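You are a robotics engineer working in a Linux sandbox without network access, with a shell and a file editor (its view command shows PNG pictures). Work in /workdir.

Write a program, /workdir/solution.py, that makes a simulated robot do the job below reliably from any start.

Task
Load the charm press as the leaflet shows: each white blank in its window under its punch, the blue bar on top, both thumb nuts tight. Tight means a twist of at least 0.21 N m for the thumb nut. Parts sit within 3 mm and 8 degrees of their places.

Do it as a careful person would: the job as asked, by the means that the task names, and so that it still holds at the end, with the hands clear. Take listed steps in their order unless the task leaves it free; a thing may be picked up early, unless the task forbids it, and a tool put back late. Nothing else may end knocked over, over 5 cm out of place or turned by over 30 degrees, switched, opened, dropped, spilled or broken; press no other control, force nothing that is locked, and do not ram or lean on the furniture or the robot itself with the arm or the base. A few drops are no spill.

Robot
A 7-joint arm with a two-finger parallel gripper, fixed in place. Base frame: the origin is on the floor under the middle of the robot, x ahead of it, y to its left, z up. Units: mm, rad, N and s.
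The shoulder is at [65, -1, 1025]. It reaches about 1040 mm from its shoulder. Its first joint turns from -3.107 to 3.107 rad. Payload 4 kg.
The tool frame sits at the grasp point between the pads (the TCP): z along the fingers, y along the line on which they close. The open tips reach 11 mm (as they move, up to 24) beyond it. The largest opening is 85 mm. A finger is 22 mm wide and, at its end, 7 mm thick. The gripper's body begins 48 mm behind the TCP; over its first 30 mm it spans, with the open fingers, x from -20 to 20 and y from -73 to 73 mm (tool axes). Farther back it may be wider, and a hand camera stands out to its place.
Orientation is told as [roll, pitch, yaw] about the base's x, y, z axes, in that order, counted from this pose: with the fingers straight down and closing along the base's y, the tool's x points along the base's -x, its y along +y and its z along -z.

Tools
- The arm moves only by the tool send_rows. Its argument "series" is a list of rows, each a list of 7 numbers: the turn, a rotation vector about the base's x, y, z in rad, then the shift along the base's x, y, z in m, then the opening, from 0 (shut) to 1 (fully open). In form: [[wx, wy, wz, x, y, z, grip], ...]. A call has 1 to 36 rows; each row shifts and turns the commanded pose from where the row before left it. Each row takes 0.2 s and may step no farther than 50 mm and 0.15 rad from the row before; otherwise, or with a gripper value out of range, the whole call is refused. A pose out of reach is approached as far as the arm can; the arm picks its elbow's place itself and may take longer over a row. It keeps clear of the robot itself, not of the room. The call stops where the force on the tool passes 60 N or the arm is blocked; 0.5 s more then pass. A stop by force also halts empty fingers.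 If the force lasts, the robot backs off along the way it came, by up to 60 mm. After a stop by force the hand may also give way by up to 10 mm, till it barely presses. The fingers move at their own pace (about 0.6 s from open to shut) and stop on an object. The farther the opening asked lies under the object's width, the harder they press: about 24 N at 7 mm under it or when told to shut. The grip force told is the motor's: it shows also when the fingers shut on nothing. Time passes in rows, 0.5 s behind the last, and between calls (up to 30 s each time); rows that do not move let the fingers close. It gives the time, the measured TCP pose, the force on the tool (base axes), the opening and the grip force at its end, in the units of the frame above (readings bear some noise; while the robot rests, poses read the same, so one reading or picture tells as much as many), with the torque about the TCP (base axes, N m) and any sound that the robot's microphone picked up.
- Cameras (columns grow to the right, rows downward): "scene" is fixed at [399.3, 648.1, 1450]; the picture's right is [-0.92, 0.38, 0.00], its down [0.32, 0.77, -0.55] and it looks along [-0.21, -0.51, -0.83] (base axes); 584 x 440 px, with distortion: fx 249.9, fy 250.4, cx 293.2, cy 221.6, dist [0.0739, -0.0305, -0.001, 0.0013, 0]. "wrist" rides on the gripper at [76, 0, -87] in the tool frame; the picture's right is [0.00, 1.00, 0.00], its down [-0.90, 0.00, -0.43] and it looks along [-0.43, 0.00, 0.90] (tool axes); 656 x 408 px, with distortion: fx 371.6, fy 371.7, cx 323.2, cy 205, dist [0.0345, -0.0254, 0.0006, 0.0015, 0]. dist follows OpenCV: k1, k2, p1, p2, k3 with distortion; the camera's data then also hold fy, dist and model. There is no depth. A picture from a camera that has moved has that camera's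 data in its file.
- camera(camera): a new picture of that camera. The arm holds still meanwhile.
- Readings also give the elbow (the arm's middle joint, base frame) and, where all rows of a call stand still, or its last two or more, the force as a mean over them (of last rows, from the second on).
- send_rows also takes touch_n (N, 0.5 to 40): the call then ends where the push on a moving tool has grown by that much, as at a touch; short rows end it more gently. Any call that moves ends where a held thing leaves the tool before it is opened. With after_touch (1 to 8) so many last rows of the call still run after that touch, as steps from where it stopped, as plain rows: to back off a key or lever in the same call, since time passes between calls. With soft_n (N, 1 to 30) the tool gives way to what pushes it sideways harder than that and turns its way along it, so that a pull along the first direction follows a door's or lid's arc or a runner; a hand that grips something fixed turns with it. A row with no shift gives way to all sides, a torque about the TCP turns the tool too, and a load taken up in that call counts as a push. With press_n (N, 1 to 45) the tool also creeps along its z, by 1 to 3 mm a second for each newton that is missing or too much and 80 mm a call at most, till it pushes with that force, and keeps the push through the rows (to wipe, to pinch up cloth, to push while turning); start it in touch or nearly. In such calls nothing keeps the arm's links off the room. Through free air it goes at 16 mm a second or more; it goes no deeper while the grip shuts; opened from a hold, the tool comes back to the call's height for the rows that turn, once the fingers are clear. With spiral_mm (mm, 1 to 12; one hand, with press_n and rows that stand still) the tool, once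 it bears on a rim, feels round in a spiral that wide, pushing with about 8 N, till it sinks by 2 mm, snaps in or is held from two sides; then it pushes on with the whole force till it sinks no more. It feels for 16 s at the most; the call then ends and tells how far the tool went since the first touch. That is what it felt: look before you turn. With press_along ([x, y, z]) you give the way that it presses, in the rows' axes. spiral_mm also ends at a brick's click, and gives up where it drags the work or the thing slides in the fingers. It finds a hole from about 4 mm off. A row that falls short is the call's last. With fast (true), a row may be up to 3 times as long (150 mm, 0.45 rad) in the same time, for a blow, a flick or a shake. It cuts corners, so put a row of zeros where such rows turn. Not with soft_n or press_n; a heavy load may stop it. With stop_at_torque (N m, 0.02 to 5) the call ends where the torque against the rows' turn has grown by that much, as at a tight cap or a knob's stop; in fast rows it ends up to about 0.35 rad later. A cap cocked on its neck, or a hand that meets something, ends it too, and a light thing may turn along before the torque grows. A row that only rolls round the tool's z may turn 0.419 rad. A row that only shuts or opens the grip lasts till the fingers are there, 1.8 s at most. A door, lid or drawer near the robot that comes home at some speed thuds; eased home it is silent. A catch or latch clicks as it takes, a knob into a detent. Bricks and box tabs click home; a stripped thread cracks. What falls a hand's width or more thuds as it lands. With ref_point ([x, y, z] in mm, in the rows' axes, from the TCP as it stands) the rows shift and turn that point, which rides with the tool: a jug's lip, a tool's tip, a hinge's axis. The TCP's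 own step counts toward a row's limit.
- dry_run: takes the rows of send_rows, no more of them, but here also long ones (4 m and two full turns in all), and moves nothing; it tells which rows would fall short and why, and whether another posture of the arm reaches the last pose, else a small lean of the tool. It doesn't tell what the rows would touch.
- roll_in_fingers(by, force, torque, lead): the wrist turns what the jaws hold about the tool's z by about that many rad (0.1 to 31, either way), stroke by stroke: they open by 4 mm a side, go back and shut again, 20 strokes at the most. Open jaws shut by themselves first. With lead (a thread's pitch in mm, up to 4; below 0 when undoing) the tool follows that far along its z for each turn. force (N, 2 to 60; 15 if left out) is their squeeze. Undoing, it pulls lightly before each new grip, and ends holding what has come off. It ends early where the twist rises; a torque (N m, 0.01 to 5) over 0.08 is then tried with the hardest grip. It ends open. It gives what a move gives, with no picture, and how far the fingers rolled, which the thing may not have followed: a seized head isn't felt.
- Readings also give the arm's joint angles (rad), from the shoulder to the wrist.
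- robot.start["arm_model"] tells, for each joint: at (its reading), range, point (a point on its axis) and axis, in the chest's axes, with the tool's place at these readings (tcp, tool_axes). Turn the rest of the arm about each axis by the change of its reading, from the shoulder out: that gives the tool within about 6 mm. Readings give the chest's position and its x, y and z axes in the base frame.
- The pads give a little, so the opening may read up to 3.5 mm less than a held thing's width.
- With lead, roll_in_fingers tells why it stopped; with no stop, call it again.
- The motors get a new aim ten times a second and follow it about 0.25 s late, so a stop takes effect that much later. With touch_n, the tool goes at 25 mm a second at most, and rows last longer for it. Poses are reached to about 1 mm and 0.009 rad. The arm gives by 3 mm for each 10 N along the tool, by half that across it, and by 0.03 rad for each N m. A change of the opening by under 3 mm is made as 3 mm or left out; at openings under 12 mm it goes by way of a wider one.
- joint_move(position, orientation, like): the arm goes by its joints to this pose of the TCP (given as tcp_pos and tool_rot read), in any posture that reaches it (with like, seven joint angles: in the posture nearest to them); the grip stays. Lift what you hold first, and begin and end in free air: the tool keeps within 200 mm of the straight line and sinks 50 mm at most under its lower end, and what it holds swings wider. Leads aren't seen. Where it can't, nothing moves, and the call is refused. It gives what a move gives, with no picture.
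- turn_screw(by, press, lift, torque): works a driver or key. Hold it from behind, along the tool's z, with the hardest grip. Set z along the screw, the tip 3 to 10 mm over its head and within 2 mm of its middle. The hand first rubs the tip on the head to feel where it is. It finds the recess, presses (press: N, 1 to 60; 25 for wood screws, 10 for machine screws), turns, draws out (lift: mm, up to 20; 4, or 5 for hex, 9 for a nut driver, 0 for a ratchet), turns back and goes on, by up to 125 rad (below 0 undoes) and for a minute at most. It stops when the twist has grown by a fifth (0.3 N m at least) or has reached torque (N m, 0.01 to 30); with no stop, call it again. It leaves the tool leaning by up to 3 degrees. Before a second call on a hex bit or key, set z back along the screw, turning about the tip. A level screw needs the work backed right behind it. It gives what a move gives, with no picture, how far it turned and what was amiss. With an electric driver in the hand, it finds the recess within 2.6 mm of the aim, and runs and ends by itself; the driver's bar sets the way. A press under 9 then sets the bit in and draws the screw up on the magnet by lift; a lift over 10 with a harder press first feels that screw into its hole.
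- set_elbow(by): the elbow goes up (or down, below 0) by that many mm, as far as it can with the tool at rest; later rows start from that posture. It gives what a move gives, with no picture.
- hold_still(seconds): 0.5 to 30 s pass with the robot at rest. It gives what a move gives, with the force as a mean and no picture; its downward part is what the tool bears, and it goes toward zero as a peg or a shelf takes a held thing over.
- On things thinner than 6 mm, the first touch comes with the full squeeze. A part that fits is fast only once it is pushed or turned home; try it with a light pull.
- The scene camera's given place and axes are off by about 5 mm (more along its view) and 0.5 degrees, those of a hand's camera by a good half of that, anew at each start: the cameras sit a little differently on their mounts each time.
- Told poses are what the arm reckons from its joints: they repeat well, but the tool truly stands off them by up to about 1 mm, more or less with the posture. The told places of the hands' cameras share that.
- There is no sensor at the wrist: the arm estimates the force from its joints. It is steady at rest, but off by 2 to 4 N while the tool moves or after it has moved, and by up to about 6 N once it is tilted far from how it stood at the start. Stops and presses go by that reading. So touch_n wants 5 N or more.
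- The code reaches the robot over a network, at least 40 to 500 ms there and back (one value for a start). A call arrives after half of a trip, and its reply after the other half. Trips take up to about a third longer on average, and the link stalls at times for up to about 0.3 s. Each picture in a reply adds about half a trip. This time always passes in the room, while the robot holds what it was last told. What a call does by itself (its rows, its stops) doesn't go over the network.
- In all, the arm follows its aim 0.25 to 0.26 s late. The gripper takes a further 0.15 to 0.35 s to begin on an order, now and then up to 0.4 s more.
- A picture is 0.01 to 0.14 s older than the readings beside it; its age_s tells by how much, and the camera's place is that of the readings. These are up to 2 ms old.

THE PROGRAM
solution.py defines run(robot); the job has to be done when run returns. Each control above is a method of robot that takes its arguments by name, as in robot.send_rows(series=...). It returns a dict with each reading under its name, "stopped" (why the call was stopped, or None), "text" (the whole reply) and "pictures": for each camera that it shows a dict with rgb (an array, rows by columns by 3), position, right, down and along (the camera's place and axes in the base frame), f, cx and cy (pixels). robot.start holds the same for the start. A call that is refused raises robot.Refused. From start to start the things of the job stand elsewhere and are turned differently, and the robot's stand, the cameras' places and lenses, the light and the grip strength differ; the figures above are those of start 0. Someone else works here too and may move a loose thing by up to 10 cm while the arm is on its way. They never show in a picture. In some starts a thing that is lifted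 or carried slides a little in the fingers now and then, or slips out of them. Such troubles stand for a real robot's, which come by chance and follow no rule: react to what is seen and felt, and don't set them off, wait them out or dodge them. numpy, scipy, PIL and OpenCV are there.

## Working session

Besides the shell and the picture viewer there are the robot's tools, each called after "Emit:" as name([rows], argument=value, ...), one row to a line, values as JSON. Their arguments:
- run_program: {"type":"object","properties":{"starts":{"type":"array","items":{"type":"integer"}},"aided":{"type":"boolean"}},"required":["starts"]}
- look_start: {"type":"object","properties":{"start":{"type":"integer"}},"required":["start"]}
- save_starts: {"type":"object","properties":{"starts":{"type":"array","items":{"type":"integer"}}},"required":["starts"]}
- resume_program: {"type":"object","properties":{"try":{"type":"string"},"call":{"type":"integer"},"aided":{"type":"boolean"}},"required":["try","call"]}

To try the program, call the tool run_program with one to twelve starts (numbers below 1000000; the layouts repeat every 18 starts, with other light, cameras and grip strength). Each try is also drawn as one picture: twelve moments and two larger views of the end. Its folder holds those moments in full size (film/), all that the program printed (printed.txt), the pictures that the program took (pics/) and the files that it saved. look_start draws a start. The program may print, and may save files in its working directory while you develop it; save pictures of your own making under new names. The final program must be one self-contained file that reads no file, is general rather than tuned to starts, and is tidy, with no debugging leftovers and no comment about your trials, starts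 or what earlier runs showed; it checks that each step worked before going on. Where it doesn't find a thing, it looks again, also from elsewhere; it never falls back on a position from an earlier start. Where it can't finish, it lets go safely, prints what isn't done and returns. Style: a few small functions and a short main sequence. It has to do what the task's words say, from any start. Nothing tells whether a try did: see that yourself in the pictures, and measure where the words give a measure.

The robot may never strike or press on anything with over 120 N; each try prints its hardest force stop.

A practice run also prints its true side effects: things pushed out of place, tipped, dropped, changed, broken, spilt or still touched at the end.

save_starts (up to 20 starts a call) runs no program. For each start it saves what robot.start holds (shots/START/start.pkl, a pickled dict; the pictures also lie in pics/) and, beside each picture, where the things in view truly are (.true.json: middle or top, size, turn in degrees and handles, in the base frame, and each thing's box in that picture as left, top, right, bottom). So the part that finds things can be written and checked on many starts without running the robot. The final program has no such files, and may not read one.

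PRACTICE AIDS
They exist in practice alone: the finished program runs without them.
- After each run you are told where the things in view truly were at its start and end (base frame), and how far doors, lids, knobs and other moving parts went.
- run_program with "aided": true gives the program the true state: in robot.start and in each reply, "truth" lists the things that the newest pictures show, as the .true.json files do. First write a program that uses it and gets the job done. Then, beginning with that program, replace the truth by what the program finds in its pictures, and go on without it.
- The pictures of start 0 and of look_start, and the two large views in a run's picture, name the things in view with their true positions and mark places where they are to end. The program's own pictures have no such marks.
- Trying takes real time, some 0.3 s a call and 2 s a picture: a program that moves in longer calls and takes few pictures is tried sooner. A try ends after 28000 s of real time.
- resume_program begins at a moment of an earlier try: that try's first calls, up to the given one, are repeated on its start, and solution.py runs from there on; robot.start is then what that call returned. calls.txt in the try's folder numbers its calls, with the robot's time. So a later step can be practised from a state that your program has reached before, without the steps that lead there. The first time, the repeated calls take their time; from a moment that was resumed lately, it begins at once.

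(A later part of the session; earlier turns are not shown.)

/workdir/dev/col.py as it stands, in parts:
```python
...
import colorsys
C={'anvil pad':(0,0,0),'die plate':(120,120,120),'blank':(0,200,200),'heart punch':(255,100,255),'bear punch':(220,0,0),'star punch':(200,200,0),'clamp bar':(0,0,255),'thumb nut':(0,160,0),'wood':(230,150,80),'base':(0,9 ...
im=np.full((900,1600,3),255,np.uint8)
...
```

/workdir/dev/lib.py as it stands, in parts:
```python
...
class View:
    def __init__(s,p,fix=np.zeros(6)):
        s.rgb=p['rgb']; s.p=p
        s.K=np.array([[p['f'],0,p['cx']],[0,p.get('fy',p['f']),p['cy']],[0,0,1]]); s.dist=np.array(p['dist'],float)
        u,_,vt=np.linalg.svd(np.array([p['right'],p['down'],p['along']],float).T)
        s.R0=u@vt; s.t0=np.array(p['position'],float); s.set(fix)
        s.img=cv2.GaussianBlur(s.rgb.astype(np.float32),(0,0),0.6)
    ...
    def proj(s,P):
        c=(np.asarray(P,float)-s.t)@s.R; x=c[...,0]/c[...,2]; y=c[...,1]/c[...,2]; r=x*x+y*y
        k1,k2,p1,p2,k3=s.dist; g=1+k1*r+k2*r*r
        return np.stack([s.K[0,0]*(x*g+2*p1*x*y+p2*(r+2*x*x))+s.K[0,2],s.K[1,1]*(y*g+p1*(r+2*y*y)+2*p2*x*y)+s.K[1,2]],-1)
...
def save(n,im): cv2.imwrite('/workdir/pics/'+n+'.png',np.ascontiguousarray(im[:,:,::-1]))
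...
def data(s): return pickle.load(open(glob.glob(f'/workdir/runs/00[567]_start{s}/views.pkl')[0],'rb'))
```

View /workdir/pics/a.png

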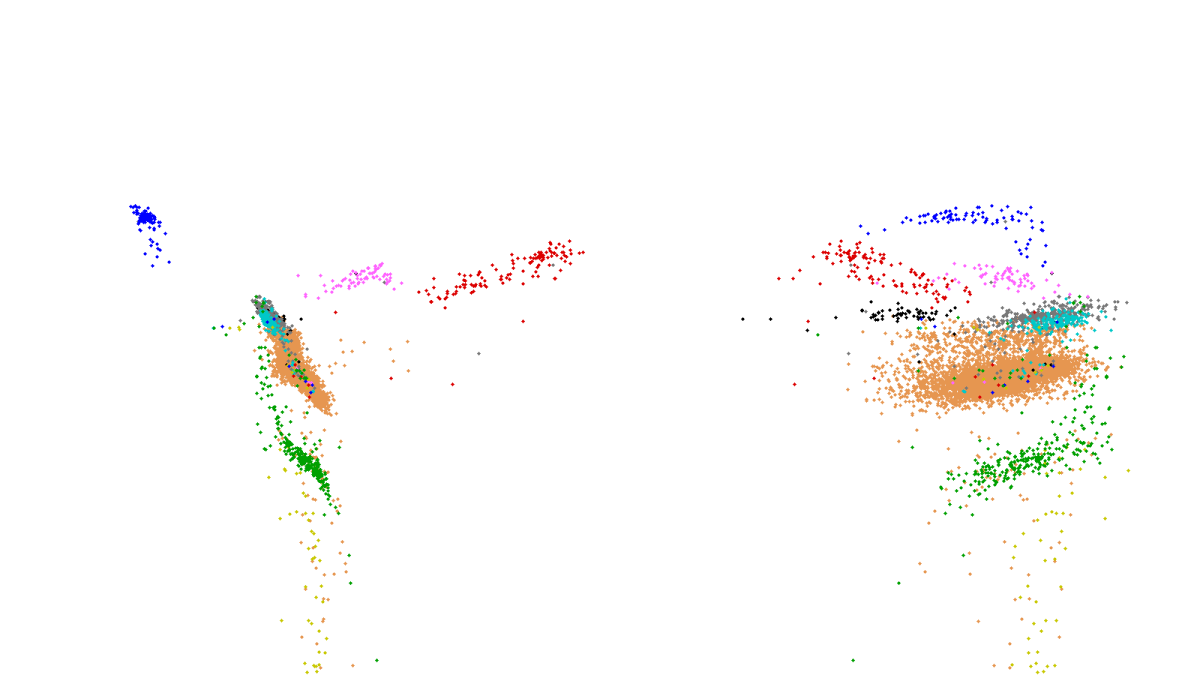

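```bash
cd /workdir/dev; cat > f1.py <<'E'
from lib import *
MR=Rot.from_rotvec([-0.3478004,-0.34878575,1.54324764]).as_matrix(); Mt=np.array([76.47,-.37,-85.87])
def tip(w): return 11+np.sqrt(56.8**2-(w/2-5.5)**2)-43.1
v=pickle.load(open('../runs/004_start15/views.pkl','rb'))
ims=[]
for r in [data(2)[0],data(12)[0],v[29],v[30],v[31],v[32]]:
    V=View(r['pictures']['wrist']); V.R=MR; V.t=Mt; w=r['read']['width']; k=2.4
    im=cv2.resize((255*(V.rgb[220:,:330]/255)**.6).astype(np.uint8),None,fx=k,fy=k,interpolation=cv2.INTER_CUBIC)
    for (x,y0,y1,z0,z1),c in [((11,0,7,-37,0),(255,0,0))]:
        B=np.array([[a,-(w/2+b),tip(w)+d] for a in(-x,x) for b in(y0,y1) for d in(z0,z1)])
        uv=((V.proj(B)-[0,220]+.5)*k-.5).round().astype(int)
        for i in range(8):
            for j in (1,2,4):
                if i&j: cv2.line(im,tuple(map(int,uv[i])),tuple(map(int,uv[i^j])),c,1)
    ims.append(im)
save('a',np.vstack([np.hstack(ims[i:i+2]) for i in (0,2,4)]))
E
python3 f1.py
```

```text
(no output)
```

View /workdir/pics/a.png

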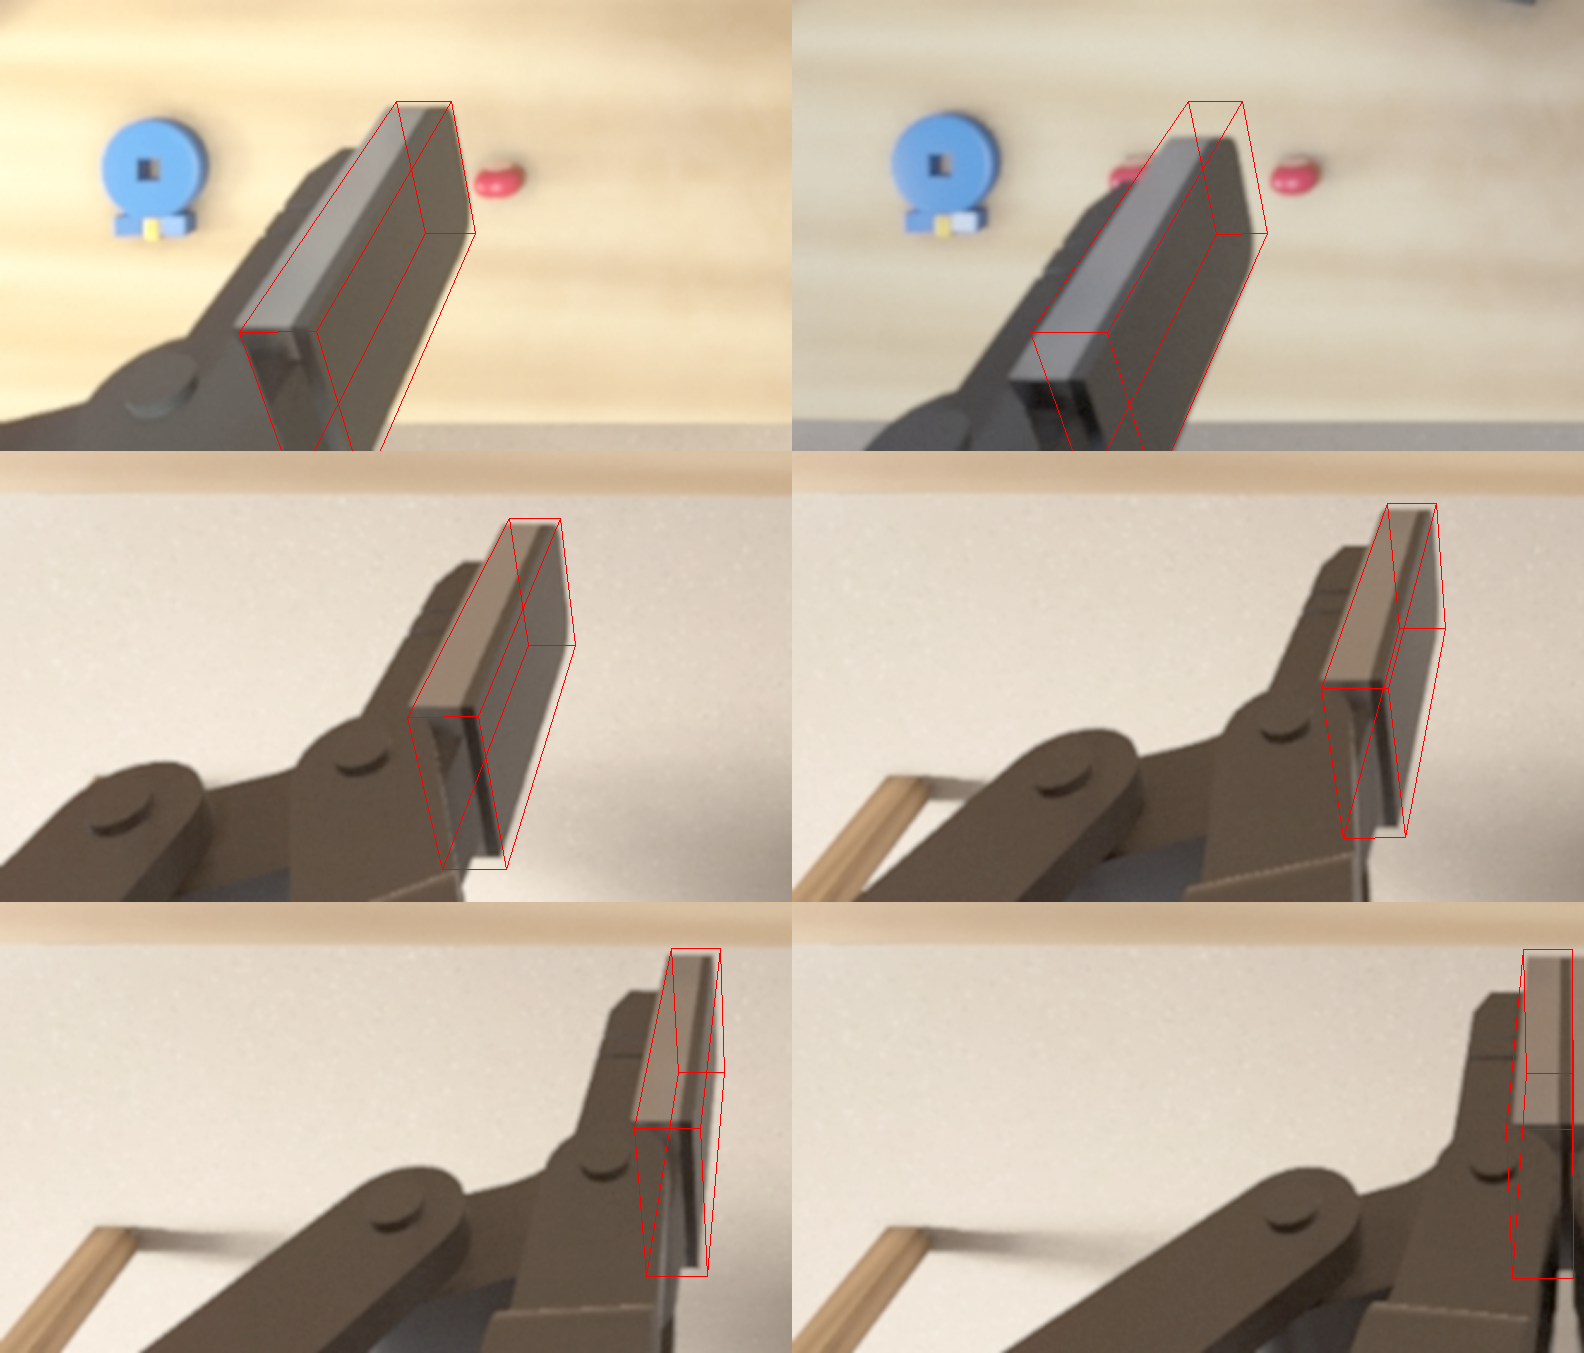

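```bash
cd /workdir/dev; cat > vision.py <<'E'
"""Load the charm press: pad, die plate, blanks, punches, clamp bar and two thumb nuts.

Lengths are in mm, angles in rad. A pose is a 4 x 4 matrix; a part's origin is the middle of its
underside, its x runs from the heart's end of the press to the star's end.
"""
import cv2
import numpy as np
from numpy import pi
from numpy.linalg import inv, norm
from scipy.optimize import least_squares
from scipy.spatial.transform import Rotation


# ---------------------------------------------------------------- geometry

def pose_of(shift=(0, 0, 0), turn=(0, 0, 0)):
    pose = np.eye(4)
    pose[:3, :3], pose[:3, 3] = Rotation.from_rotvec(turn).as_matrix(), shift
    return pose


def flat(x=0, y=0, z=0, yaw=0):
    return pose_of((x, y, z), (0, 0, yaw))


def apply(pose, points):
    return np.asarray(points, float) @ pose[:3, :3].T + pose[:3, 3]


def yaw_of(pose):
    return np.arctan2(pose[1, 0], pose[0, 0])


def wrap(angle, period=2 * pi):
    return (angle + period / 2) % period - period / 2


def lifted(points, z):
    return np.c_[points, np.broadcast_to(z, len(points))]


def box(length, width, x=0, y=0):
    return np.array([(1, 1), (-1, 1), (-1, -1), (1, -1)]) * (length / 2, width / 2) + (x, y)


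def ring(radii, x=0, y=0):
    """A polygon with corners at these radii, evenly spread, the first one on the y axis."""
    angle = np.arange(len(radii)) * 2 * pi / len(radii)
    return np.c_[-np.sin(angle), np.cos(angle)] * np.array(radii)[:, None] + (x, y)


def mirrored(half, x=0):
    half = np.array(half, float)
    return np.r_[half, half[-2:0:-1] * (-1, 1)] + (x, 0)


def five_fold(half_arm):
    arm = lifted(mirrored(half_arm), 0)
    return np.concatenate([apply(flat(yaw=k * 2 * pi / 5), arm)[:, :2] for k in range(5)])


def along_edge(polygon, step):
    """Evenly spread points on a counter-clockwise polygon, and their outward normals."""
    sides = np.roll(polygon, -1, 0) - polygon
    lengths = norm(sides, axis=1)
    ends = np.cumsum(lengths)
    count = max(int(ends[-1] / step), 24)
    way = (np.arange(count) + 0.5) * ends[-1] / count
    side = np.searchsorted(ends, way)
    tangent = sides[side] / lengths[side, None]
    return polygon[side] + tangent * (way - ends[side] + lengths[side])[:, None], tangent[:, ::-1] * (1, -1)


class Shape:
    """A prism with through holes. It looks the same after a turn by `period`."""

    def __init__(self, outline, height, colour=None, holes=(), period=2 * pi):
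        self.outline, self.height, self.colour, self.holes, self.period = outline, height, colour, holes, period
        self.radius = norm(outline, axis=1).max()
        self.long = self.radius > 50
        edges = [along_edge(outline, 3 if self.long else 1.5)]
        edges += [(p, -n) for p, n in (along_edge(hole, 2) for hole in holes)]
        self.rim, self.normals = (np.concatenate(e) for e in zip(*edges))
        self.outer = np.arange(len(self.rim)) < len(edges[0][0])
        self.reach = int(self.radius) + 30
        solid = self.drawn([outline], 0.5, 4 * self.reach)
        self.gaps = (cv2.distanceTransform(1 - solid, cv2.DIST_L2, 5) - cv2.distanceTransform(solid, cv2.DIST_L2, 5)) / 2

    @staticmethod
    def drawn(polygons, scale, size):
        corners = [np.int32((p / scale + size // 2) * 16) for p in polygons]
        return cv2.fillPoly(np.zeros((size + 1, size + 1), np.uint8), corners, 1, shift=4)

    def gap(self, points):
        """How far points in the shape's own frame lie outside its outline (told up to 30 mm)."""
        cell = np.clip(np.rint((points[..., :2] + self.reach) * 2).astype(int), 0, 4 * self.reach)
        return np.minimum(self.gaps[cell[..., 1], cell[..., 0]], 30)

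    def edges(self, eye):
        """The edge points seen from eye (own frame), their normals, and which are not mere creases."""
        top, foot = lifted(self.rim, self.height - 0.4), lifted(self.rim, 0.5)
        facing = self.outer & (((eye[:2] - self.rim) * self.normals).sum(1) > 0)
        climb = (eye - foot) / (eye[2] - foot[:, 2:])
        hidden = np.any([self.gap(foot + climb * self.height * k) < -0.5 for k in (0.3, 0.6, 1)], axis=0)
        shown = facing & ~hidden
        normals = lifted(np.r_[self.normals, self.normals[shown]], 0)
        return np.r_[top, foot[shown]], normals, np.r_[~facing, shown[shown]]


# ---------------------------------------------------------------- the kit

HEART = mirrored([(0, -17), (2.7, -16.1), (7, -12.2), (12.1, -7.1), (16.4, -2.4), (19.2, 2.4), (20.1, 7.6), (19.1, 11.6),
                  (16.5, 14.8), (13.9, 16.5), (11.3, 16.9), (7.8, 16.3), (4.5, 14.4), (1.7, 11), (0, 9.8)])
BEAR = mirrored([(0, -18.2), (7.5, -17.4), (11.8, -16.2), (17.2, -13.6), (20.5, -9.3), (22.4, -3.2), (22, 0.1), (20.6, 5.4),
                 (22.4, 11), (21.4, 15.3), (18.9, 17.5), (15.5, 18.3), (11.9, 16.9), (9.1, 12.7), (5.2, 13.1), (0, 13.8)])
STAR = five_fold([(6.7, 9.3), (4.8, 11.8), (2.9, 15.6), (1.5, 18.5), (0, 19.8)])
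WINDOWS = [
    mirrored([(0, -18.7), (9.4, -11.2), (18.5, -1.2), (20.6, 9), (14, 16.6), (5.6, 15.2), (0, 9.7)], -50.7),
    mirrored([(0, -17.4), (10.1, -16.3), (19.2, -11.3), (22.9, -2.1), (21.4, 5.8), (23.1, 10.9), (21.3, 17.4), (15.9, 20.1),
              (11, 17.6), (8.7, 14.5), (0, 14.9)]),
    ring([21, 12] * 5, 50.7)]
STUD_X = 88.7
STUD_HOLES = [ring([6.4] * 24, -STUD_X), ring([7.9] * 24, STUD_X)]

BASE = Shape(box(218, 89), 10, "green", period=pi)
SHAPES = {
    "anvil pad": Shape(box(148, 48), 12, "black", period=pi),
    "die plate": Shape(box(207.6, 51.8), 14, "white", WINDOWS + STUD_HOLES),
    "star blank": Shape(STAR, 9, "white", period=2 * pi / 5),
    "bear blank": Shape(BEAR, 9, "white"),
    "heart blank": Shape(HEART, 9, "white"),
    "star punch": Shape(STAR, 22, "yellow", period=2 * pi / 5),
    "bear punch": Shape(BEAR, 22, "red"),
    "heart punch": Shape(HEART, 22, "pink"),
    "clamp bar": Shape(box(208, 32), 12, "blue", STUD_HOLES),
    "thumb nut": Shape(ring([14.8] * 36), 14, "brass", [ring([4.2] * 24)], period=pi / 18),
}

# Colours as ranges against the wood next to them: paler, yellower, brighter (log ratios).
COLOURS = {
    "white": ((0.15, 0.5), (-0.09, 0.09), (-0.55, 9)),
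    "black": ((0.15, 0.5), (-0.12, 0.1), (-9, -0.1)),
    "green": ((0.22, 0.75), (0.07, 0.5), (-9, 0)),
    "blue": ((0.62, 9), (0.05, 0.6), (-9, 9)),
    "pink": ((0.05, 0.5), (-0.75, -0.15), (-0.85, 9)),
    "red": ((-0.6, 0.3), (-9, -0.55), (-9, -0.15)),
    "yellow": ((-9, -0.42), (0.14, 9), (-9, 9)),
    "brass": ((-0.7, 0.2), (0.08, 0.4), (-9, 9)),
}


# ---------------------------------------------------------------- pictures

def tip_reach(width):
    """How far the fingertips reach beyond the TCP at this opening."""
    return np.sqrt(56.8 ** 2 - (width / 2 - 5.5) ** 2) - 32.1


def sample(image, pixels):
    grid = np.float32(pixels).reshape(len(pixels), -1, 2)
    values = cv2.remap(image, grid, None, cv2.INTER_LINEAR)
    return values.reshape(pixels.shape[:-1] + image.shape[2:])


class View:
    """One picture with its camera; `free` marks the pixels that nothing known hides."""

    def __init__(self, picture):
        self.image = cv2.GaussianBlur(np.float32(picture["rgb"]), (0, 0), 0.6)
        self.focus, self.middle = np.array([picture["f"], picture["fy"]]), np.array([picture["cx"], picture["cy"]])
        self.dist = np.array(picture["dist"], float)
        axes = np.array([picture["right"], picture["down"], picture["along"]], float).T
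        self.told = self.camera = pose_of(picture["position"], Rotation.from_matrix(axes).as_rotvec())
        self.free = np.pad(np.ones(np.array(self.image.shape[:2]) - 6, np.float32), 3)
        red, green, blue = np.log(cv2.GaussianBlur(self.image, (0, 0), 0.8) + 4).transpose(2, 0, 1)
        red, blue = red - green, blue - green
        self.tones = np.dstack([0.88 * blue - 0.48 * red, -0.88 * red - 0.48 * blue, green])

    def project(self, points):
        local = (points - self.camera[:3, 3]) @ self.camera[:3, :3]
        x, y = np.moveaxis(np.clip(local[..., :2] / np.maximum(local[..., 2:], 1), -1.6, 1.6), -1, 0)
        k1, k2, p1, p2, k3 = self.dist
        r2 = x * x + y * y
        gain = 1 + r2 * (k1 + r2 * (k2 + r2 * k3))
        bent = np.stack([x * gain + 2 * p1 * x * y + p2 * (r2 + 2 * x * x),
                         y * gain + 2 * p2 * x * y + p1 * (r2 + 2 * y * y)], -1)
        return bent * self.focus + self.middle

    def hide(self, points):
        hull = cv2.convexHull(np.int32(self.project(points)))
        cv2.fillConvexPoly(self.free, hull, 0)
        cv2.polylines(self.free, [hull], True, 0, 5)

    def hide_fingers(self, tool, width):
        for side in (-1, 1):
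            for half, inner, outer, front, back in ((11, 0, 7.5, 0, 45), (9, 5, 17, 7, 45), (20, 2, 24, 40, 60),
                                                    (16, 15, 75, 42, 70)):
                self.hide(apply(tool, [(x, side * (width / 2 + y), tip_reach(width) - z)
                                       for x in (-half, half) for y in (inner, outer) for z in (front, back)]))

    def balance(self, wood):
        """Count the tones from those of the wood nearby."""
        plain = np.float32((np.abs(self.tones - wood) < (0.14, 0.08, 0.8)).all(2)) * self.free
        layers = cv2.resize(np.dstack([(self.tones - wood) * plain[..., None], plain]), None, fx=0.125, fy=0.125,
                            interpolation=cv2.INTER_AREA)
        layers = cv2.resize(cv2.GaussianBlur(layers, (0, 0), 6), plain.shape[::-1])
        self.tones = self.tones - wood - layers[..., :3] / (layers[..., 3:] + 0.01)

    def votes(self, colour):
        """Per pixel: 1 in this colour, -1 in another, 0 where hidden."""
        low, high = np.array(COLOURS[colour]).T
        return np.float32(2 * ((self.tones > low) & (self.tones < high)).all(2) - 1) * self.free

    def snap(self, points, tangents, radius):
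        """The image edges within radius pixels of these model points: place, direction across, weight."""
        pixels = self.project(points)
        along = self.project(points + tangents * 0.5) - pixels
        along /= norm(along, axis=1, keepdims=True) + 1e-9
        across = along[:, ::-1] * (1, -1)
        steps = np.arange(-radius - 1, radius + 1.1, 0.5)
        line = pixels[:, None] + steps[:, None] * across[:, None]
        profile = sum(sample(self.image, line + k * along[:, None]) for k in (-1, 0, 1)) / 3
        slope = norm(profile[:, 2:] - profile[:, :-2], axis=2) * (sample(self.free, line[:, 1:-1]) > 0.99)
        before, here, after, steps = slope[:, :-2], slope[:, 1:-1], slope[:, 2:], steps[2:-2]
        peaks = here * (here >= before) * (here >= after) * (before * after > 0)
        best = np.arange(len(points)), np.argmax(peaks * np.exp(-(steps / radius) ** 2), axis=1)
        bend = np.minimum(before[best] - 2 * here[best] + after[best], -1e-6)
        offset = steps[best[1]] + np.clip(0.25 * (before[best] - after[best]) / bend, -0.25, 0.25)
        return pixels + across * offset[:, None], across, np.clip((peaks[best] - 3) / 8, 0, 1)

    def shape_edges(self, shape, pose):
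        """The shape's edge points that show in this picture (own frame), their tangents, and which are sharp."""
        points, normals, sharp = shape.edges(apply(inv(pose), self.camera[:3, 3]))
        shown = sample(self.free, self.project(apply(pose, points))) > 0.99
        return points[shown], np.cross((0, 0, 1), normals[shown]), sharp[shown]


def misfit(view, points, target):
    pixels, across, weight = target
    return ((view.project(points) - pixels) * across).sum(1) * weight


def fit(view, shape, pose, slack=(5, 5, 0, 0, 0, 0.2), radii=(5, 3, 2, 2)):
    """Pull a pose onto the picture's edges. Returns it with the share of its edges that are there."""
    slack = np.array(slack, float)
    loose, change = slack > 0, np.zeros(6)
    middle = flat(z=shape.height / 2)

    def moved(values):
        change[loose] = values * slack[loose]
        return pose @ middle @ pose_of(change[:3], change[3:]) @ inv(middle)

    values = np.zeros(loose.sum())
    for radius in radii:
        now = moved(values)
        points, tangents, sharp = view.shape_edges(shape, now)
        if sharp.sum() < 20:
            return pose, 0.0
        target = view.snap(apply(now, points), tangents @ now[:3, :3].T, radius)
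        values = least_squares(lambda v: np.r_[misfit(view, apply(moved(v), points), target), v], values,
                               loss="cauchy", f_scale=0.25 * radius, max_nfev=8).x
    now = moved(values)
    error = misfit(view, apply(now, points), (*target[:2], 1))
    return now, float(np.mean((target[2] * np.exp(-(error / 1.3) ** 2))[sharp]))


def contrast(view, votes, shape, pose, shifts):
    """How well the colour's border follows the shape's outline at this pose, for each shift (base frame)."""
    points, normals, sharp = shape.edges(apply(inv(pose), view.camera[:3, 3]))
    inner, outer = (sample(votes, view.project(apply(pose, (points + normals * way)[sharp]) + shifts[:, None]))
                    for way in (-1.5, 1.5))
    return (inner - outer).mean(1) / 2


def colour_peaks(view, votes, shape, table, count):
    """The flat poses at which the colour best fills the shape and leaves its surroundings bare."""
    scale, size = 2.5, 2 * int(shape.radius / 2.5 + 5)
    eye, look = view.camera[:3, 3], view.camera[:3, 2]
    middle = eye + look * (table - eye[2]) / look[2]
    steps = np.arange(-1, 1, scale / (eye[2] - table)) * (eye[2] - table)
    grid = np.dstack(np.broadcast_arrays(middle[0] + steps, middle[1] + steps[:, None], table + shape.height * 0.6))
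    plan = sample(votes, view.project(grid))
    yaws = np.arange(0, min(shape.period, pi), pi / (45 if shape.long else 4))
    scores = []
    for yaw in yaws:
        solid = shape.drawn([apply(flat(yaw=yaw), lifted(shape.outline, 0))[:, :2]], scale, size)
        border = cv2.dilate(solid, cv2.getStructuringElement(cv2.MORPH_ELLIPSE, (9, 9))) - solid
        scores.append(cv2.filter2D(plan, -1, solid / solid.sum() - border / border.sum(), borderType=cv2.BORDER_CONSTANT))
    best, turn = np.max(scores, 0), np.argmax(scores, 0)
    for _ in range(count):
        row, column = np.unravel_index(best.argmax(), best.shape)
        if best[row, column] < 0.6:
            return
        yield flat(*grid[row, column, :2], table, yaws[turn[row, column]])
        cv2.circle(best, (int(column), int(row)), int(0.8 * shape.radius / scale) + 3, 0, -1)


def search(view, shape, table, count=4):
    """The places where the shape lies on the table in this picture, as (score, pose), best first."""
    votes, found = view.votes(shape.colour), []
    shifts = lifted(np.mgrid[-6:6.1:1.5, -6:6.1:1.5].reshape(2, -1).T, 0)
    for seed in colour_peaks(view, votes, shape, table, count):
        options = []
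        for half in np.arange(0, shape.period, pi) if shape.long else [0]:
            turns = half + np.arange(-0.06, 0.07, 0.02) if shape.long else np.arange(0, shape.period, pi / 24)
            scores = np.array([contrast(view, votes, shape, seed @ flat(yaw=turn), shifts) for turn in turns])
            turn, shift = np.unravel_index(scores.argmax(), scores.shape)
            pose, support = fit(view, shape, flat(*shifts[shift]) @ seed @ flat(yaw=turns[turn]), radii=(3, 2, 2))
            options.append((support * max(contrast(view, votes, shape, pose, np.zeros((1, 3)))[0], 0) ** 0.5, pose))
        found.append(max(options, key=lambda option: option[0]))
    return sorted(found, key=lambda option: -option[0])


# ---------------------------------------------------------------- calibration

FINGER=[11,11,0,0,0]
def finger_edges(width):
    """Points and tangents on the fingers' outlines as the hand camera sees them (tool frame)."""
    points, tangents = [], []
    xn,xf,dz,dy,_=FINGER
    for side in (-1, 1):
        y, z = side * (width / 2+dy), tip_reach(width)+dz
        for start, end in (((8, y, z), (-7, y, z)), ((-xf, y, z - 5), (-xf, y, z - 22)), ((xn, y + side * 2, z), (xn, y + side * 5.5, z))):
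            points.append(np.linspace(start, end, 8))
            tangents.append(np.tile(np.subtract(end, start) / norm(np.subtract(end, start)), (8, 1)))
    return np.concatenate(points), np.concatenate(tangents)


def calibrate(views, mount, width, base):
    """Fit the camera's true seat and the press's pose to the outlines of the press and of the fingers."""
    slack = np.array([3, 3, 3, 0.006, 0.006, 0.006, 50, 50, 50, 0.2])
    fingers, finger_tangents = finger_edges(width)
    tools = [view.told @ inv(mount) for view in views]

    def settle(values):
        change = values * slack
        seat = pose_of(change[:3], change[3:6])
        for view in views:
            view.camera = view.told @ seat
        return seat, base @ flat(*change[6:])

    def misfits(values):
        press = settle(values)[1]
        return np.concatenate([values] + [misfit(view, apply(press if tool is None else tool, points), target)
                                          for view, tool, points, target in terms])

    values = np.zeros(10)
    for radius in (24, 16, 10, 6, 4, 3, 2, 2):
        press, terms = settle(values)[1], []
        for view, tool in zip(views, tools):
            terms.append((view, tool, fingers, view.snap(apply(tool, fingers), finger_tangents @ tool[:3, :3].T, radius)))
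            points, tangents, sharp = view.shape_edges(BASE, press)
            if radius>3: points,tangents=points[sharp],tangents[sharp]
            if len(points) > 40:
                terms.append((view, None, points, view.snap(apply(press, points), tangents @ press[:3, :3].T, min(radius, 10))))
        values = least_squares(misfits, values, loss="cauchy", f_scale=0.25 * radius, max_nfev=10).x
    calibrate.terms=terms; calibrate.res=misfits(values)
    return settle(values)
E
cat > t1.py <<'E'
from vision import *
import vision,time,pickle
from lib import data,save
np.set_printoptions(precision=3,suppress=True,linewidth=170)
DOWN=np.diag([-1.,1,-1,1])
def told(r):
    L=r['read']; return pose_of(L['tcp_pos'],Rotation.from_euler('xyz',L['tool_rot']).as_rotvec())@DOWN
def prep(s):
    D=data(s); Vs=[View(r['pictures']['wrist']) for r in D]
    Ms=[inv(told(r))@V.told for r,V in zip(D,Vs)]
    mount=pose_of([76.45,0,-85.8],[-0.3478004,-0.34878575,1.54324764])
    return D,Vs,Ms,mount
if __name__=='__main__':
  A=[]
  for s in range(18):
    D,Vs,Ms,mount=prep(s)
    m=np.array([np.r_[M[:3,3],Rotation.from_matrix(M[:3,:3]).as_rotvec()] for M in Ms]); A+=list(m)
    wood=np.median(np.concatenate([V.tones[:250].reshape(-1,3) for V in Vs[:4]]),0)
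    V=View(D[1]['pictures']['wrist']); V.hide_fingers(V.told@inv(mount),85); V.balance(wood); t=time.time()
    f=search(V,BASE,735); t1=time.time()
    seat,base=calibrate(Vs[:7],mount,np.mean([r['read']['width'] for r in D]),f[0][1])
    print(s,np.median(m,0)[:3],'%.2f'%f[0][0],seat[:3,3],Rotation.from_matrix(seat[:3,:3]).as_rotvec()*1e3,base[:3,3],'%.2f'%np.degrees(yaw_of(base)),'%.2f %.1f %.1f'%(np.median(np.abs(calibrate.res)),t1-t,time.time()-t1))
  print(np.median(A,0).tolist(),np.std(A,0))
E
python3 t1.py
```

```text
0 [ 75.7    -0.385 -85.966] 0.77 [0.579 0.03  0.292] [-1.541  0.607 -1.092] [611.67  200.802 735.98 ] 90.15 0.30 0.2 0.5
1 [ 76.536  -0.563 -85.397] 0.86 [ 1.6   -1.278 -1.56 ] [-8.72  -2.813 -0.633] [664.087  50.712 735.194] 90.12 0.30 0.2 0.4
2 [ 76.565   0.039 -85.845] 0.49 [-0.332 -1.554  1.69 ] [-9.323 -5.813 -0.804] [562.797 199.874 736.726] 89.92 0.22 0.2 0.4
3 [ 75.731   0.283 -85.663] 0.73 [-1.159 -5.225  0.094] [-8.211 -2.601  1.529] [611.628 150.628 734.103] 90.04 0.26 0.2 0.5
4 [ 76.489   0.479 -86.037] 0.75 [ 0.578 -1.819  0.02 ] [-7.285 -3.113  4.992] [663.009  99.689 735.025] 90.03 0.32 0.2 0.5
5 [ 76.59    0.228 -85.941] 0.59 [ 0.394 -2.413  4.926] [-3.749 -4.045  4.381] [662.547  99.124 734.454] 90.01 0.21 0.2 0.4
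6 [ 75.877  -0.732 -85.593] 0.45 [ 3.002 -5.468  3.73 ] [-6.617  2.606  0.152] [512.836 250.619 737.404] 90.06 0.36 0.2 0.4
7 [ 76.397  -0.451 -85.61 ] 0.61 [ 0.172 -0.461  2.412] [-7.112  2.792  2.157] [563.984 200.845 735.397] 90.04 0.27 0.2 0.4
8 [ 76.499  -0.133 -85.952] 0.47 [ 0.451 -0.653  2.46 ] [-7.298 -6.035 -5.994] [513.361 100.968 737.152] 89.98 0.44 0.2 0.5
9 [ 75.633  -0.094 -86.128] 0.77 [ 2.8   -3.81  -5.428] [-13.249   5.261  -1.71 ] [662.13  150.135 738.147] 90.02 0.47 0.2 0.5
10 [ 76.085   0.261 -85.98 ] 0.88 [-0.43  -0.388 -3.999] [-2.769 -4.606 -1.453] [512.658 149.489 735.815] 90.14 0.37 0.2 0.4
11 [ 76.138   0.37  -86.06 ] 0.80 [-0.022 -0.998 -1.041] [-8.076  2.005  0.817] [613.069  99.37  736.012] 90.01 0.42 0.2 0.4
12 [ 76.305   0.415 -85.677] 0.33 [-1.276 -5.075  4.385] [-11.456   3.425  -3.57 ] [613.99   99.012 736.316] 90.06 0.32 0.2 0.5
13 [ 76.379   0.419 -85.783] 0.65 [ 0.369 -2.174  1.56 ] [-10.452   0.815   4.529] [613.745 248.191 734.918] 89.99 0.22 0.2 0.5
14 [ 75.657   0.415 -85.94 ] 0.60 [-0.493 -2.847  2.464] [-4.52  -3.921 -0.35 ] [662.402 149.027 735.249] 90.02 0.23 0.2 0.5
15 [ 76.016  -0.448 -85.808] 0.72 [-0.409 -0.938  2.524] [-4.     5.01  -8.437] [513.619 152.042 734.214] 90.10 0.21 0.2 0.4
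16 [ 76.333  -0.153 -85.981] 0.83 [ 2.486 -0.652 -2.47 ] [-10.221  -0.542   2.754] [562.759 150.509 738.481] 89.91 0.29 0.2 0.5
17 [ 76.597   0.    -85.767] 0.39 [-1.156 -4.814  3.711] [-12.336   0.302   0.914] [563.24  150.478 736.208] 89.97 0.37 0.2 0.6
[76.27041727693756, 0.038833176499906585, -85.82890143255213, -0.34909929029137987, -0.34880951724608045, 1.542704546958705] [0.629 0.653 0.367 0.002 0.002 0.002]
```

```bash
cd /workdir/dev; cat > t2.py <<'E'
from t1 import *
mount=pose_of([76.27,0,-85.83],[-0.3490,-0.3490,1.5427])
S=[]
for s in range(18):
    D,Vs,Ms,_=prep(s); Vs=Vs[:7]; w=np.mean([r['read']['width'] for r in D])
    wood=np.median(np.concatenate([V.tones[:250].reshape(-1,3) for V in Vs[:4]]),0)
    V=View(D[1]['pictures']['wrist']); V.hide_fingers(V.told@inv(mount),85); V.balance(wood)
    seat,base=calibrate(Vs,mount,w,search(V,BASE,735)[0][1]); S.append((Vs,seat,base,calibrate.terms,w))
# per start: seat(6), base xy z yaw ; global: L,W,H,f,finger xn,xf,dz,dy
from scipy.sparse import lil_matrix
def res(x,parts=False):
    g=x[:10]; out=[]
    for k,(Vs,seat,base,terms,w) in enumerate(S):
        v=x[10+10*k:20+10*k]; st=pose_of(v[:3],v[3:6]*1e-3); B=base@flat(v[6],v[7],v[8],v[9]*1e-3); o=[v[:3]/2.5*3,v[3:6]/4*3,[(B[2,3]-735)/.5*3]]; f=[];b=[]
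        vision.FINGER[:4]=[11+g[4],11+g[5],g[6],g[7]]; F=finger_edges(w)[0]
        for V,tool,p,t in terms:
            V.camera=V.told@st; V.focus=np.array([371.6,371.7])*(1+g[3]*1e-3)
            if tool is None: b.append(misfit(V,apply(B,p*[1+g[0]/218,1+g[1]/89,1+g[2]/10]),t))
            else: f.append(misfit(V,apply(tool,F),t))
        out.append(np.concatenate(o+f+b))
        if parts: print(k,v[:6],B[:3,3],'%.2f %.2f'%(np.median(np.abs(np.concatenate(f))),np.median(np.abs(np.concatenate(b)))))
    res.n=[len(o) for o in out]
    return np.concatenate(out+[g*np.array([0,0,0,FIXF,1,1,1,1,1,1])])
for FIXF in (100,0):
  x=np.r_[np.zeros(10),np.concatenate([np.r_[st[:3,3],Rotation.from_matrix(st[:3,:3]).as_rotvec()*1e3,0,0,0,0] for _,st,*_ in S])]
  r=res(x); J=lil_matrix((len(r),len(x)),dtype=int); J[:,:10]=1; a=0
  for k,n in enumerate(res.n): J[a:a+n,10+10*k:20+10*k]=1; a+=n
  x=least_squares(res,x,jac_sparsity=J,loss='soft_l1',f_scale=1,x_scale='jac',max_nfev=25).x
  print(x[:10]); res(x,FIXF>0); print(x[10:].reshape(-1,10).mean(0),x[10:].reshape(-1,10).std(0))
E
time python3 t2.py
```

```text
[ 0.971  0.558  0.371  0.003  0.371 -1.492 -1.585 -0.583  0.     0.   ]
0 [ 0.713  0.387 -0.698 -0.031  0.383 -0.714] [611.666 200.795 735.483] 0.08 0.36
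1 [ 1.375 -1.161 -3.138 -8.33  -1.86  -0.514] [664.042  50.671 735.142] 0.08 0.36
2 [-0.53  -1.249  1.577 -9.096 -5.165 -1.054] [562.783 199.553 736.457] 0.08 0.37
3 [-1.145 -5.039 -0.823 -7.885 -2.764  1.458] [611.705 150.507 734.317] 0.25 0.33
4 [-0.13  -2.066 -2.522 -8.595 -1.268  5.755] [663.057  99.465 735.695] 0.24 0.42
5 [ 0.156 -2.326  3.411 -3.782 -3.05   4.414] [662.553  99.081 734.482] 0.07 0.31
6 [ 2.754 -4.96   3.271 -4.297  3.599  1.07 ] [512.838 250.662 736.794] 0.09 0.31
7 [-0.019 -0.423  0.613 -7.384  3.512  2.056] [563.964 200.796 735.351] 0.18 0.35
8 [ 0.166 -0.257  2.108 -5.714 -4.845 -6.01 ] [513.204 100.843 736.583] 0.11 0.36
9 [  2.615  -3.294  -5.76  -10.938   5.778  -0.827] [662.118 150.058 737.188] 0.12 0.44
10 [-0.876 -0.036 -4.601 -1.515 -3.405 -0.841] [512.663 149.411 735.518] 0.09 0.33
11 [-0.541 -0.73  -1.882 -7.231  3.591  0.197] [613.091  99.25  735.431] 0.07 0.36
12 [ -1.33   -4.748   3.835 -10.533   3.076  -3.202] [613.43   98.982 736.52 ] 0.06 0.39
13 [ 0.048 -1.972  0.548 -9.915  1.831  4.746] [613.852 248.164 734.993] 0.10 0.26
14 [-0.931 -2.59   1.649 -3.873 -2.766 -0.363] [662.421 149.038 734.995] 0.05 0.28
15 [-0.568 -0.877  0.913 -4.284  5.565 -8.441] [513.624 151.756 734.492] 0.11 0.29
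16 [ 2.036 -0.357 -2.73  -9.656  1.54   2.624] [562.65  150.077 737.589] 0.18 0.44
17 [ -2.214  -4.682   2.192 -12.157   3.071   1.326] [563.04  150.357 736.686] 0.23 0.41
[ 0.088 -2.021 -0.113 -6.956  0.379  0.093 -0.073 -0.007 -0.21   0.059] [1.321 1.776 2.744 3.291 3.465 3.433 0.148 0.072 0.528 0.812]
[ 1.2    0.615  0.403  6.673  0.376 -1.328 -1.724 -0.218  0.     0.   ]
[ 0.088 -2.183 -1.996 -7.3    0.39   0.095 -0.083 -0.009 -0.506  0.073] [1.338 1.803 2.786 3.302 3.447 3.435 0.149 0.072 0.542 0.829]
real	0m22.265s
user	0m32.980s
sys	0m1.199s
```

```bash
cd /workdir/dev; python3 - <<'E'
s=open('vision.py').read()
s=s.replace('FINGER=[11,11,0,0,0]','FINGER=[11.4,9.5,-1.6,-0.55,0]').replace('Shape(box(218, 89), 10, "green"','Shape(box(218.8, 89.5), 10.3, "green"').replace('[3, 3, 3, 0.006, 0.006, 0.006, 50','[3, 3, 3, 0.01, 0.01, 0.01, 50')
open('vision.py','w').write(s)
E
cat > t3.py <<'E'
from t1 import *
import sys
from multiprocessing import Pool
mount=pose_of([76.27,0,-85.83],[-0.3490,-0.3490,1.5427])
def load(s):
    D,Vs,Ms,_=prep(s); w=np.mean([r['read']['width'] for r in D])
    wood=np.median(np.concatenate([V.tones[:250].reshape(-1,3) for V in Vs[:4]]),0)
    V=View(D[1]['pictures']['wrist']); V.hide_fingers(V.told@inv(mount),85); V.balance(wood)
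    seat,base=calibrate(Vs[:7],mount,w,search(V,BASE,735)[0][1])
    for V in Vs:
        V.camera=V.told@seat; V.hide_fingers(V.told@inv(mount),w); V.balance(wood)
    return D,Vs,seat,base
def work(s):
    cv2.setNumThreads(1)
    D,Vs,seat,base=load(s); T={}
    for r in D:
        for t in r['truth']: T[t['name'],tuple(t['centre'])]=t
    out=[]
    for i,(r,V) in enumerate(zip(D,Vs)):
        if r['tag']=='cal': continue
        for name,sh in SHAPES.items():
            if r['tag'] not in('survey',name): continue
            for sc,p in search(V,sh,base[2,3]):
                t=min((t for t in T.values() if t['name']==name),key=lambda t:norm(t['centre'][:2]-p[:2,3]))
                c=apply(p,[0,1.9*('star' in name),0]); e=c[:2]-t['centre'][:2]
                dy=np.degrees(wrap(yaw_of(p)-np.radians(t['yaw']),sh.period))
                if 'star' in name: e=p[:2,3]+1.9*np.array([-np.sin(np.radians(t['yaw'])),np.cos(np.radians(t['yaw']))])-t['centre'][:2]
                tool=V.told@inv(mount)
                out.append(dict(s=s,i=i,tag=r['tag'],name=name,sc=sc,e=e,et=tool[:2,:2].T@e,dy=dy,t=tuple(t['centre']),p=p,z=base[2,3]))
    return out
if __name__=='__main__':
    with Pool(2) as P: O=sum(P.map(work,range(18)),[])
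    pickle.dump(O,open('O.pkl','wb'))
E
cat > t3r.py <<'E'
from t1 import *
O=pickle.load(open('O.pkl','rb'))
print('z',np.array([[o['z'] for o in O if o['s']==s][0] for s in range(18)])-735)
for name in SHAPES:
    A=[o for o in O if o['name']==name]; good=lambda o:norm(o['e'])<5 and abs(o['dy'])<8
    for tag in('survey',name):
        best={}
        for o in A:
            if o['tag']==tag and good(o) and o['sc']>best.get((o['s'],o['t']),{'sc':0})['sc']: best[o['s'],o['t']]=o
        B=list(best.values()); bad=sorted([o for o in A if o['tag']==tag and not good(o)],key=lambda o:-o['sc'])[:3]
        E=np.array([[*o['et'],o['dy']] for o in B])
        print('%-12s %-6s n=%d'%(name,tag[:6],len(B)),'low',[(o['s'],round(float(o['sc']),2)) for o in sorted(B,key=lambda o:o['sc'])[:3]],'err',E.mean(0).round(1),E.std(0).round(1),'bad',[(o['s'],o['i'],round(float(o['sc']),2),int(norm(o['e'])),int(o['dy'])) for o in bad])
E
export OMP_NUM_THREADS=1 OPENBLAS_NUM_THREADS=1; time python3 t3.py; python3 t3r.py
```

```text
z [ 0.298  1.026 -0.869 -1.398  0.143 -0.844 -0.276  0.27   0.469  0.626  0.016 -0.146 -0.082 -0.093 -0.177 -0.671 -0.81   0.29 ]
anvil pad    survey n=18 low [(8, 0.56), (11, 0.57), (17, 0.58)] err [-0.  -0.1  0.2] [0.8 0.8 0.3] bad [(15, 2, 0.53, 9, 0), (1, 2, 0.5, 8, 0), (7, 2, 0.45, 6, 0)]
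anvil pad    anvil  n=18 low [(11, 0.41), (12, 0.51), (2, 0.6)] err [-0.5  0.2  0.1] [1.8 1.  0.3] bad [(14, 17, 0.44, 63, 0), (3, 17, 0.4, 162, 40), (6, 17, 0.32, 60, 0)]
die plate    survey n=18 low [(12, 0.6), (15, 0.6), (8, 0.62)] err [-0.7 -0.6  0.1] [0.7 1.5 0.3] bad [(10, 3, 0.41, 408, 3), (11, 0, 0.41, 112, -2), (10, 2, 0.4, 408, 3)]
die plate    die pl n=18 low [(0, 0.61), (11, 0.65), (5, 0.65)] err [1.2 0.1 0.1] [1.  0.7 0.3] bad [(6, 13, 0.17, 116, -1), (7, 16, 0.17, 89, 179), (13, 14, 0.16, 121, -171)]
star blank   survey n=18 low [(9, 0.53), (15, 0.62), (12, 0.64)] err [ 0.1 -0.3 -0.1] [0.8 0.8 0.3] bad [(3, 2, 0.44, 6, 0), (9, 3, 0.3, 181, 19), (4, 0, 0.3, 292, -23)]
star blank   star b n=18 low [(7, 0.59), (0, 0.62), (1, 0.65)] err [ 0.7 -0.1 -0. ] [0.9 0.7 0.4] bad [(11, 13, 0.3, 193, -29), (0, 15, 0.26, 211, 2), (1, 15, 0.23, 183, -35)]
bear blank   survey n=18 low [(12, 0.61), (6, 0.66), (1, 0.67)] err [ 0.1 -0.3 -0. ] [0.7 1.2 0.4] bad [(16, 2, 0.37, 184, 149), (9, 3, 0.35, 394, 126), (5, 1, 0.31, 152, 65)]
bear blank   bear b n=18 low [(2, 0.65), (12, 0.67), (0, 0.67)] err [ 0.7 -0.  -0.1] [0.9 0.7 0.3] bad [(16, 13, 0.27, 183, 148), (14, 16, 0.26, 207, 40), (11, 16, 0.24, 93, -9)]
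heart blank  survey n=18 low [(9, 0.53), (1, 0.63), (12, 0.64)] err [ 0.3 -0.3 -0.1] [0.6 0.9 0.4] bad [(9, 3, 0.72, 5, 0), (16, 2, 0.5, 160, -173), (1, 3, 0.42, 6, 0)]
heart blank  heart  n=18 low [(7, 0.57), (15, 0.59), (2, 0.61)] err [ 0.6 -0.1 -0. ] [1.  0.5 0.4] bad [(17, 17, 0.32, 159, 8), (13, 16, 0.3, 238, 139), (8, 16, 0.29, 68, 37)]
star punch   survey n=17 low [(6, 0.52), (3, 0.54), (1, 0.54)] err [ 0.  -0.5 -0.2] [0.7 1.5 0.4] bad [(3, 3, 0.14, 9, -22), (10, 1, 0.05, 90, -5), (10, 2, 0.04, 229, 29)]
star punch   star p n=16 low [(2, 0.59), (12, 0.68), (7, 0.7)] err [ 0.5  0.2 -0.1] [0.7 1.  0.2] bad [(5, 10, 0.05, 118, -33)]
bear punch   survey n=16 low [(6, 0.54), (10, 0.59), (11, 0.6)] err [-0.   0.1  0.3] [0.8 1.2 0.5] bad [(7, 2, 0.33, 1, 10), (0, 0, 0.32, 762, -94), (6, 0, 0.32, 590, -54)]
bear punch   bear p n=18 low [(7, 0.62), (12, 0.64), (9, 0.65)] err [0.7 0.2 0.4] [0.9 0.7 0.5] bad []
heart punch  survey n=17 low [(5, 0.62), (2, 0.64), (15, 0.66)] err [-0.1 -0.4  0. ] [1.  1.1 0.4] bad [(10, 2, 0.5, 6, 0), (17, 2, 0.4, 8, 0), (12, 1, 0.37, 0, 10)]
heart punch  heart  n=18 low [(9, 0.42), (11, 0.48), (8, 0.49)] err [0.8 0.1 0.1] [0.8 0.9 0.6] bad [(3, 9, 0.15, 139, 63)]
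clamp bar    survey n=18 low [(12, 0.51), (7, 0.54), (11, 0.59)] err [-0.5 -0.   0. ] [0.6 1.1 0.3] bad [(12, 3, 0.41, 5, -179), (7, 3, 0.39, 3, 179), (10, 3, 0.38, 85, 0)]
clamp bar    clamp  n=18 low [(11, 0.56), (12, 0.62), (17, 0.64)] err [ 0.3 -0.   0. ] [1.2 0.8 0.3] bad [(13, 9, 0.38, 77, 179), (14, 7, 0.37, 84, 0), (16, 11, 0.37, 81, -179)]
thumb nut    survey n=33 low [(9, 0.39), (17, 0.45), (2, 0.47)] err [-0.1  0.2 -0.4] [0.8 1.3 2.8] bad [(12, 2, 0.37, 5, 3), (6, 2, 0.15, 109, -4), (8, 2, 0.15, 148, 3)]
thumb nut    thumb  n=36 low [(7, 0.53), (12, 0.59), (2, 0.61)] err [ 0.5 -0.2  0. ] [0.8 0.9 2.7] bad [(10, 7, 0.31, 105, -4), (10, 7, 0.17, 202, 4), (8, 9, 0.14, 160, 4)]
real	1m9.083s
user	2m15.844s
sys	0m0.801s
```

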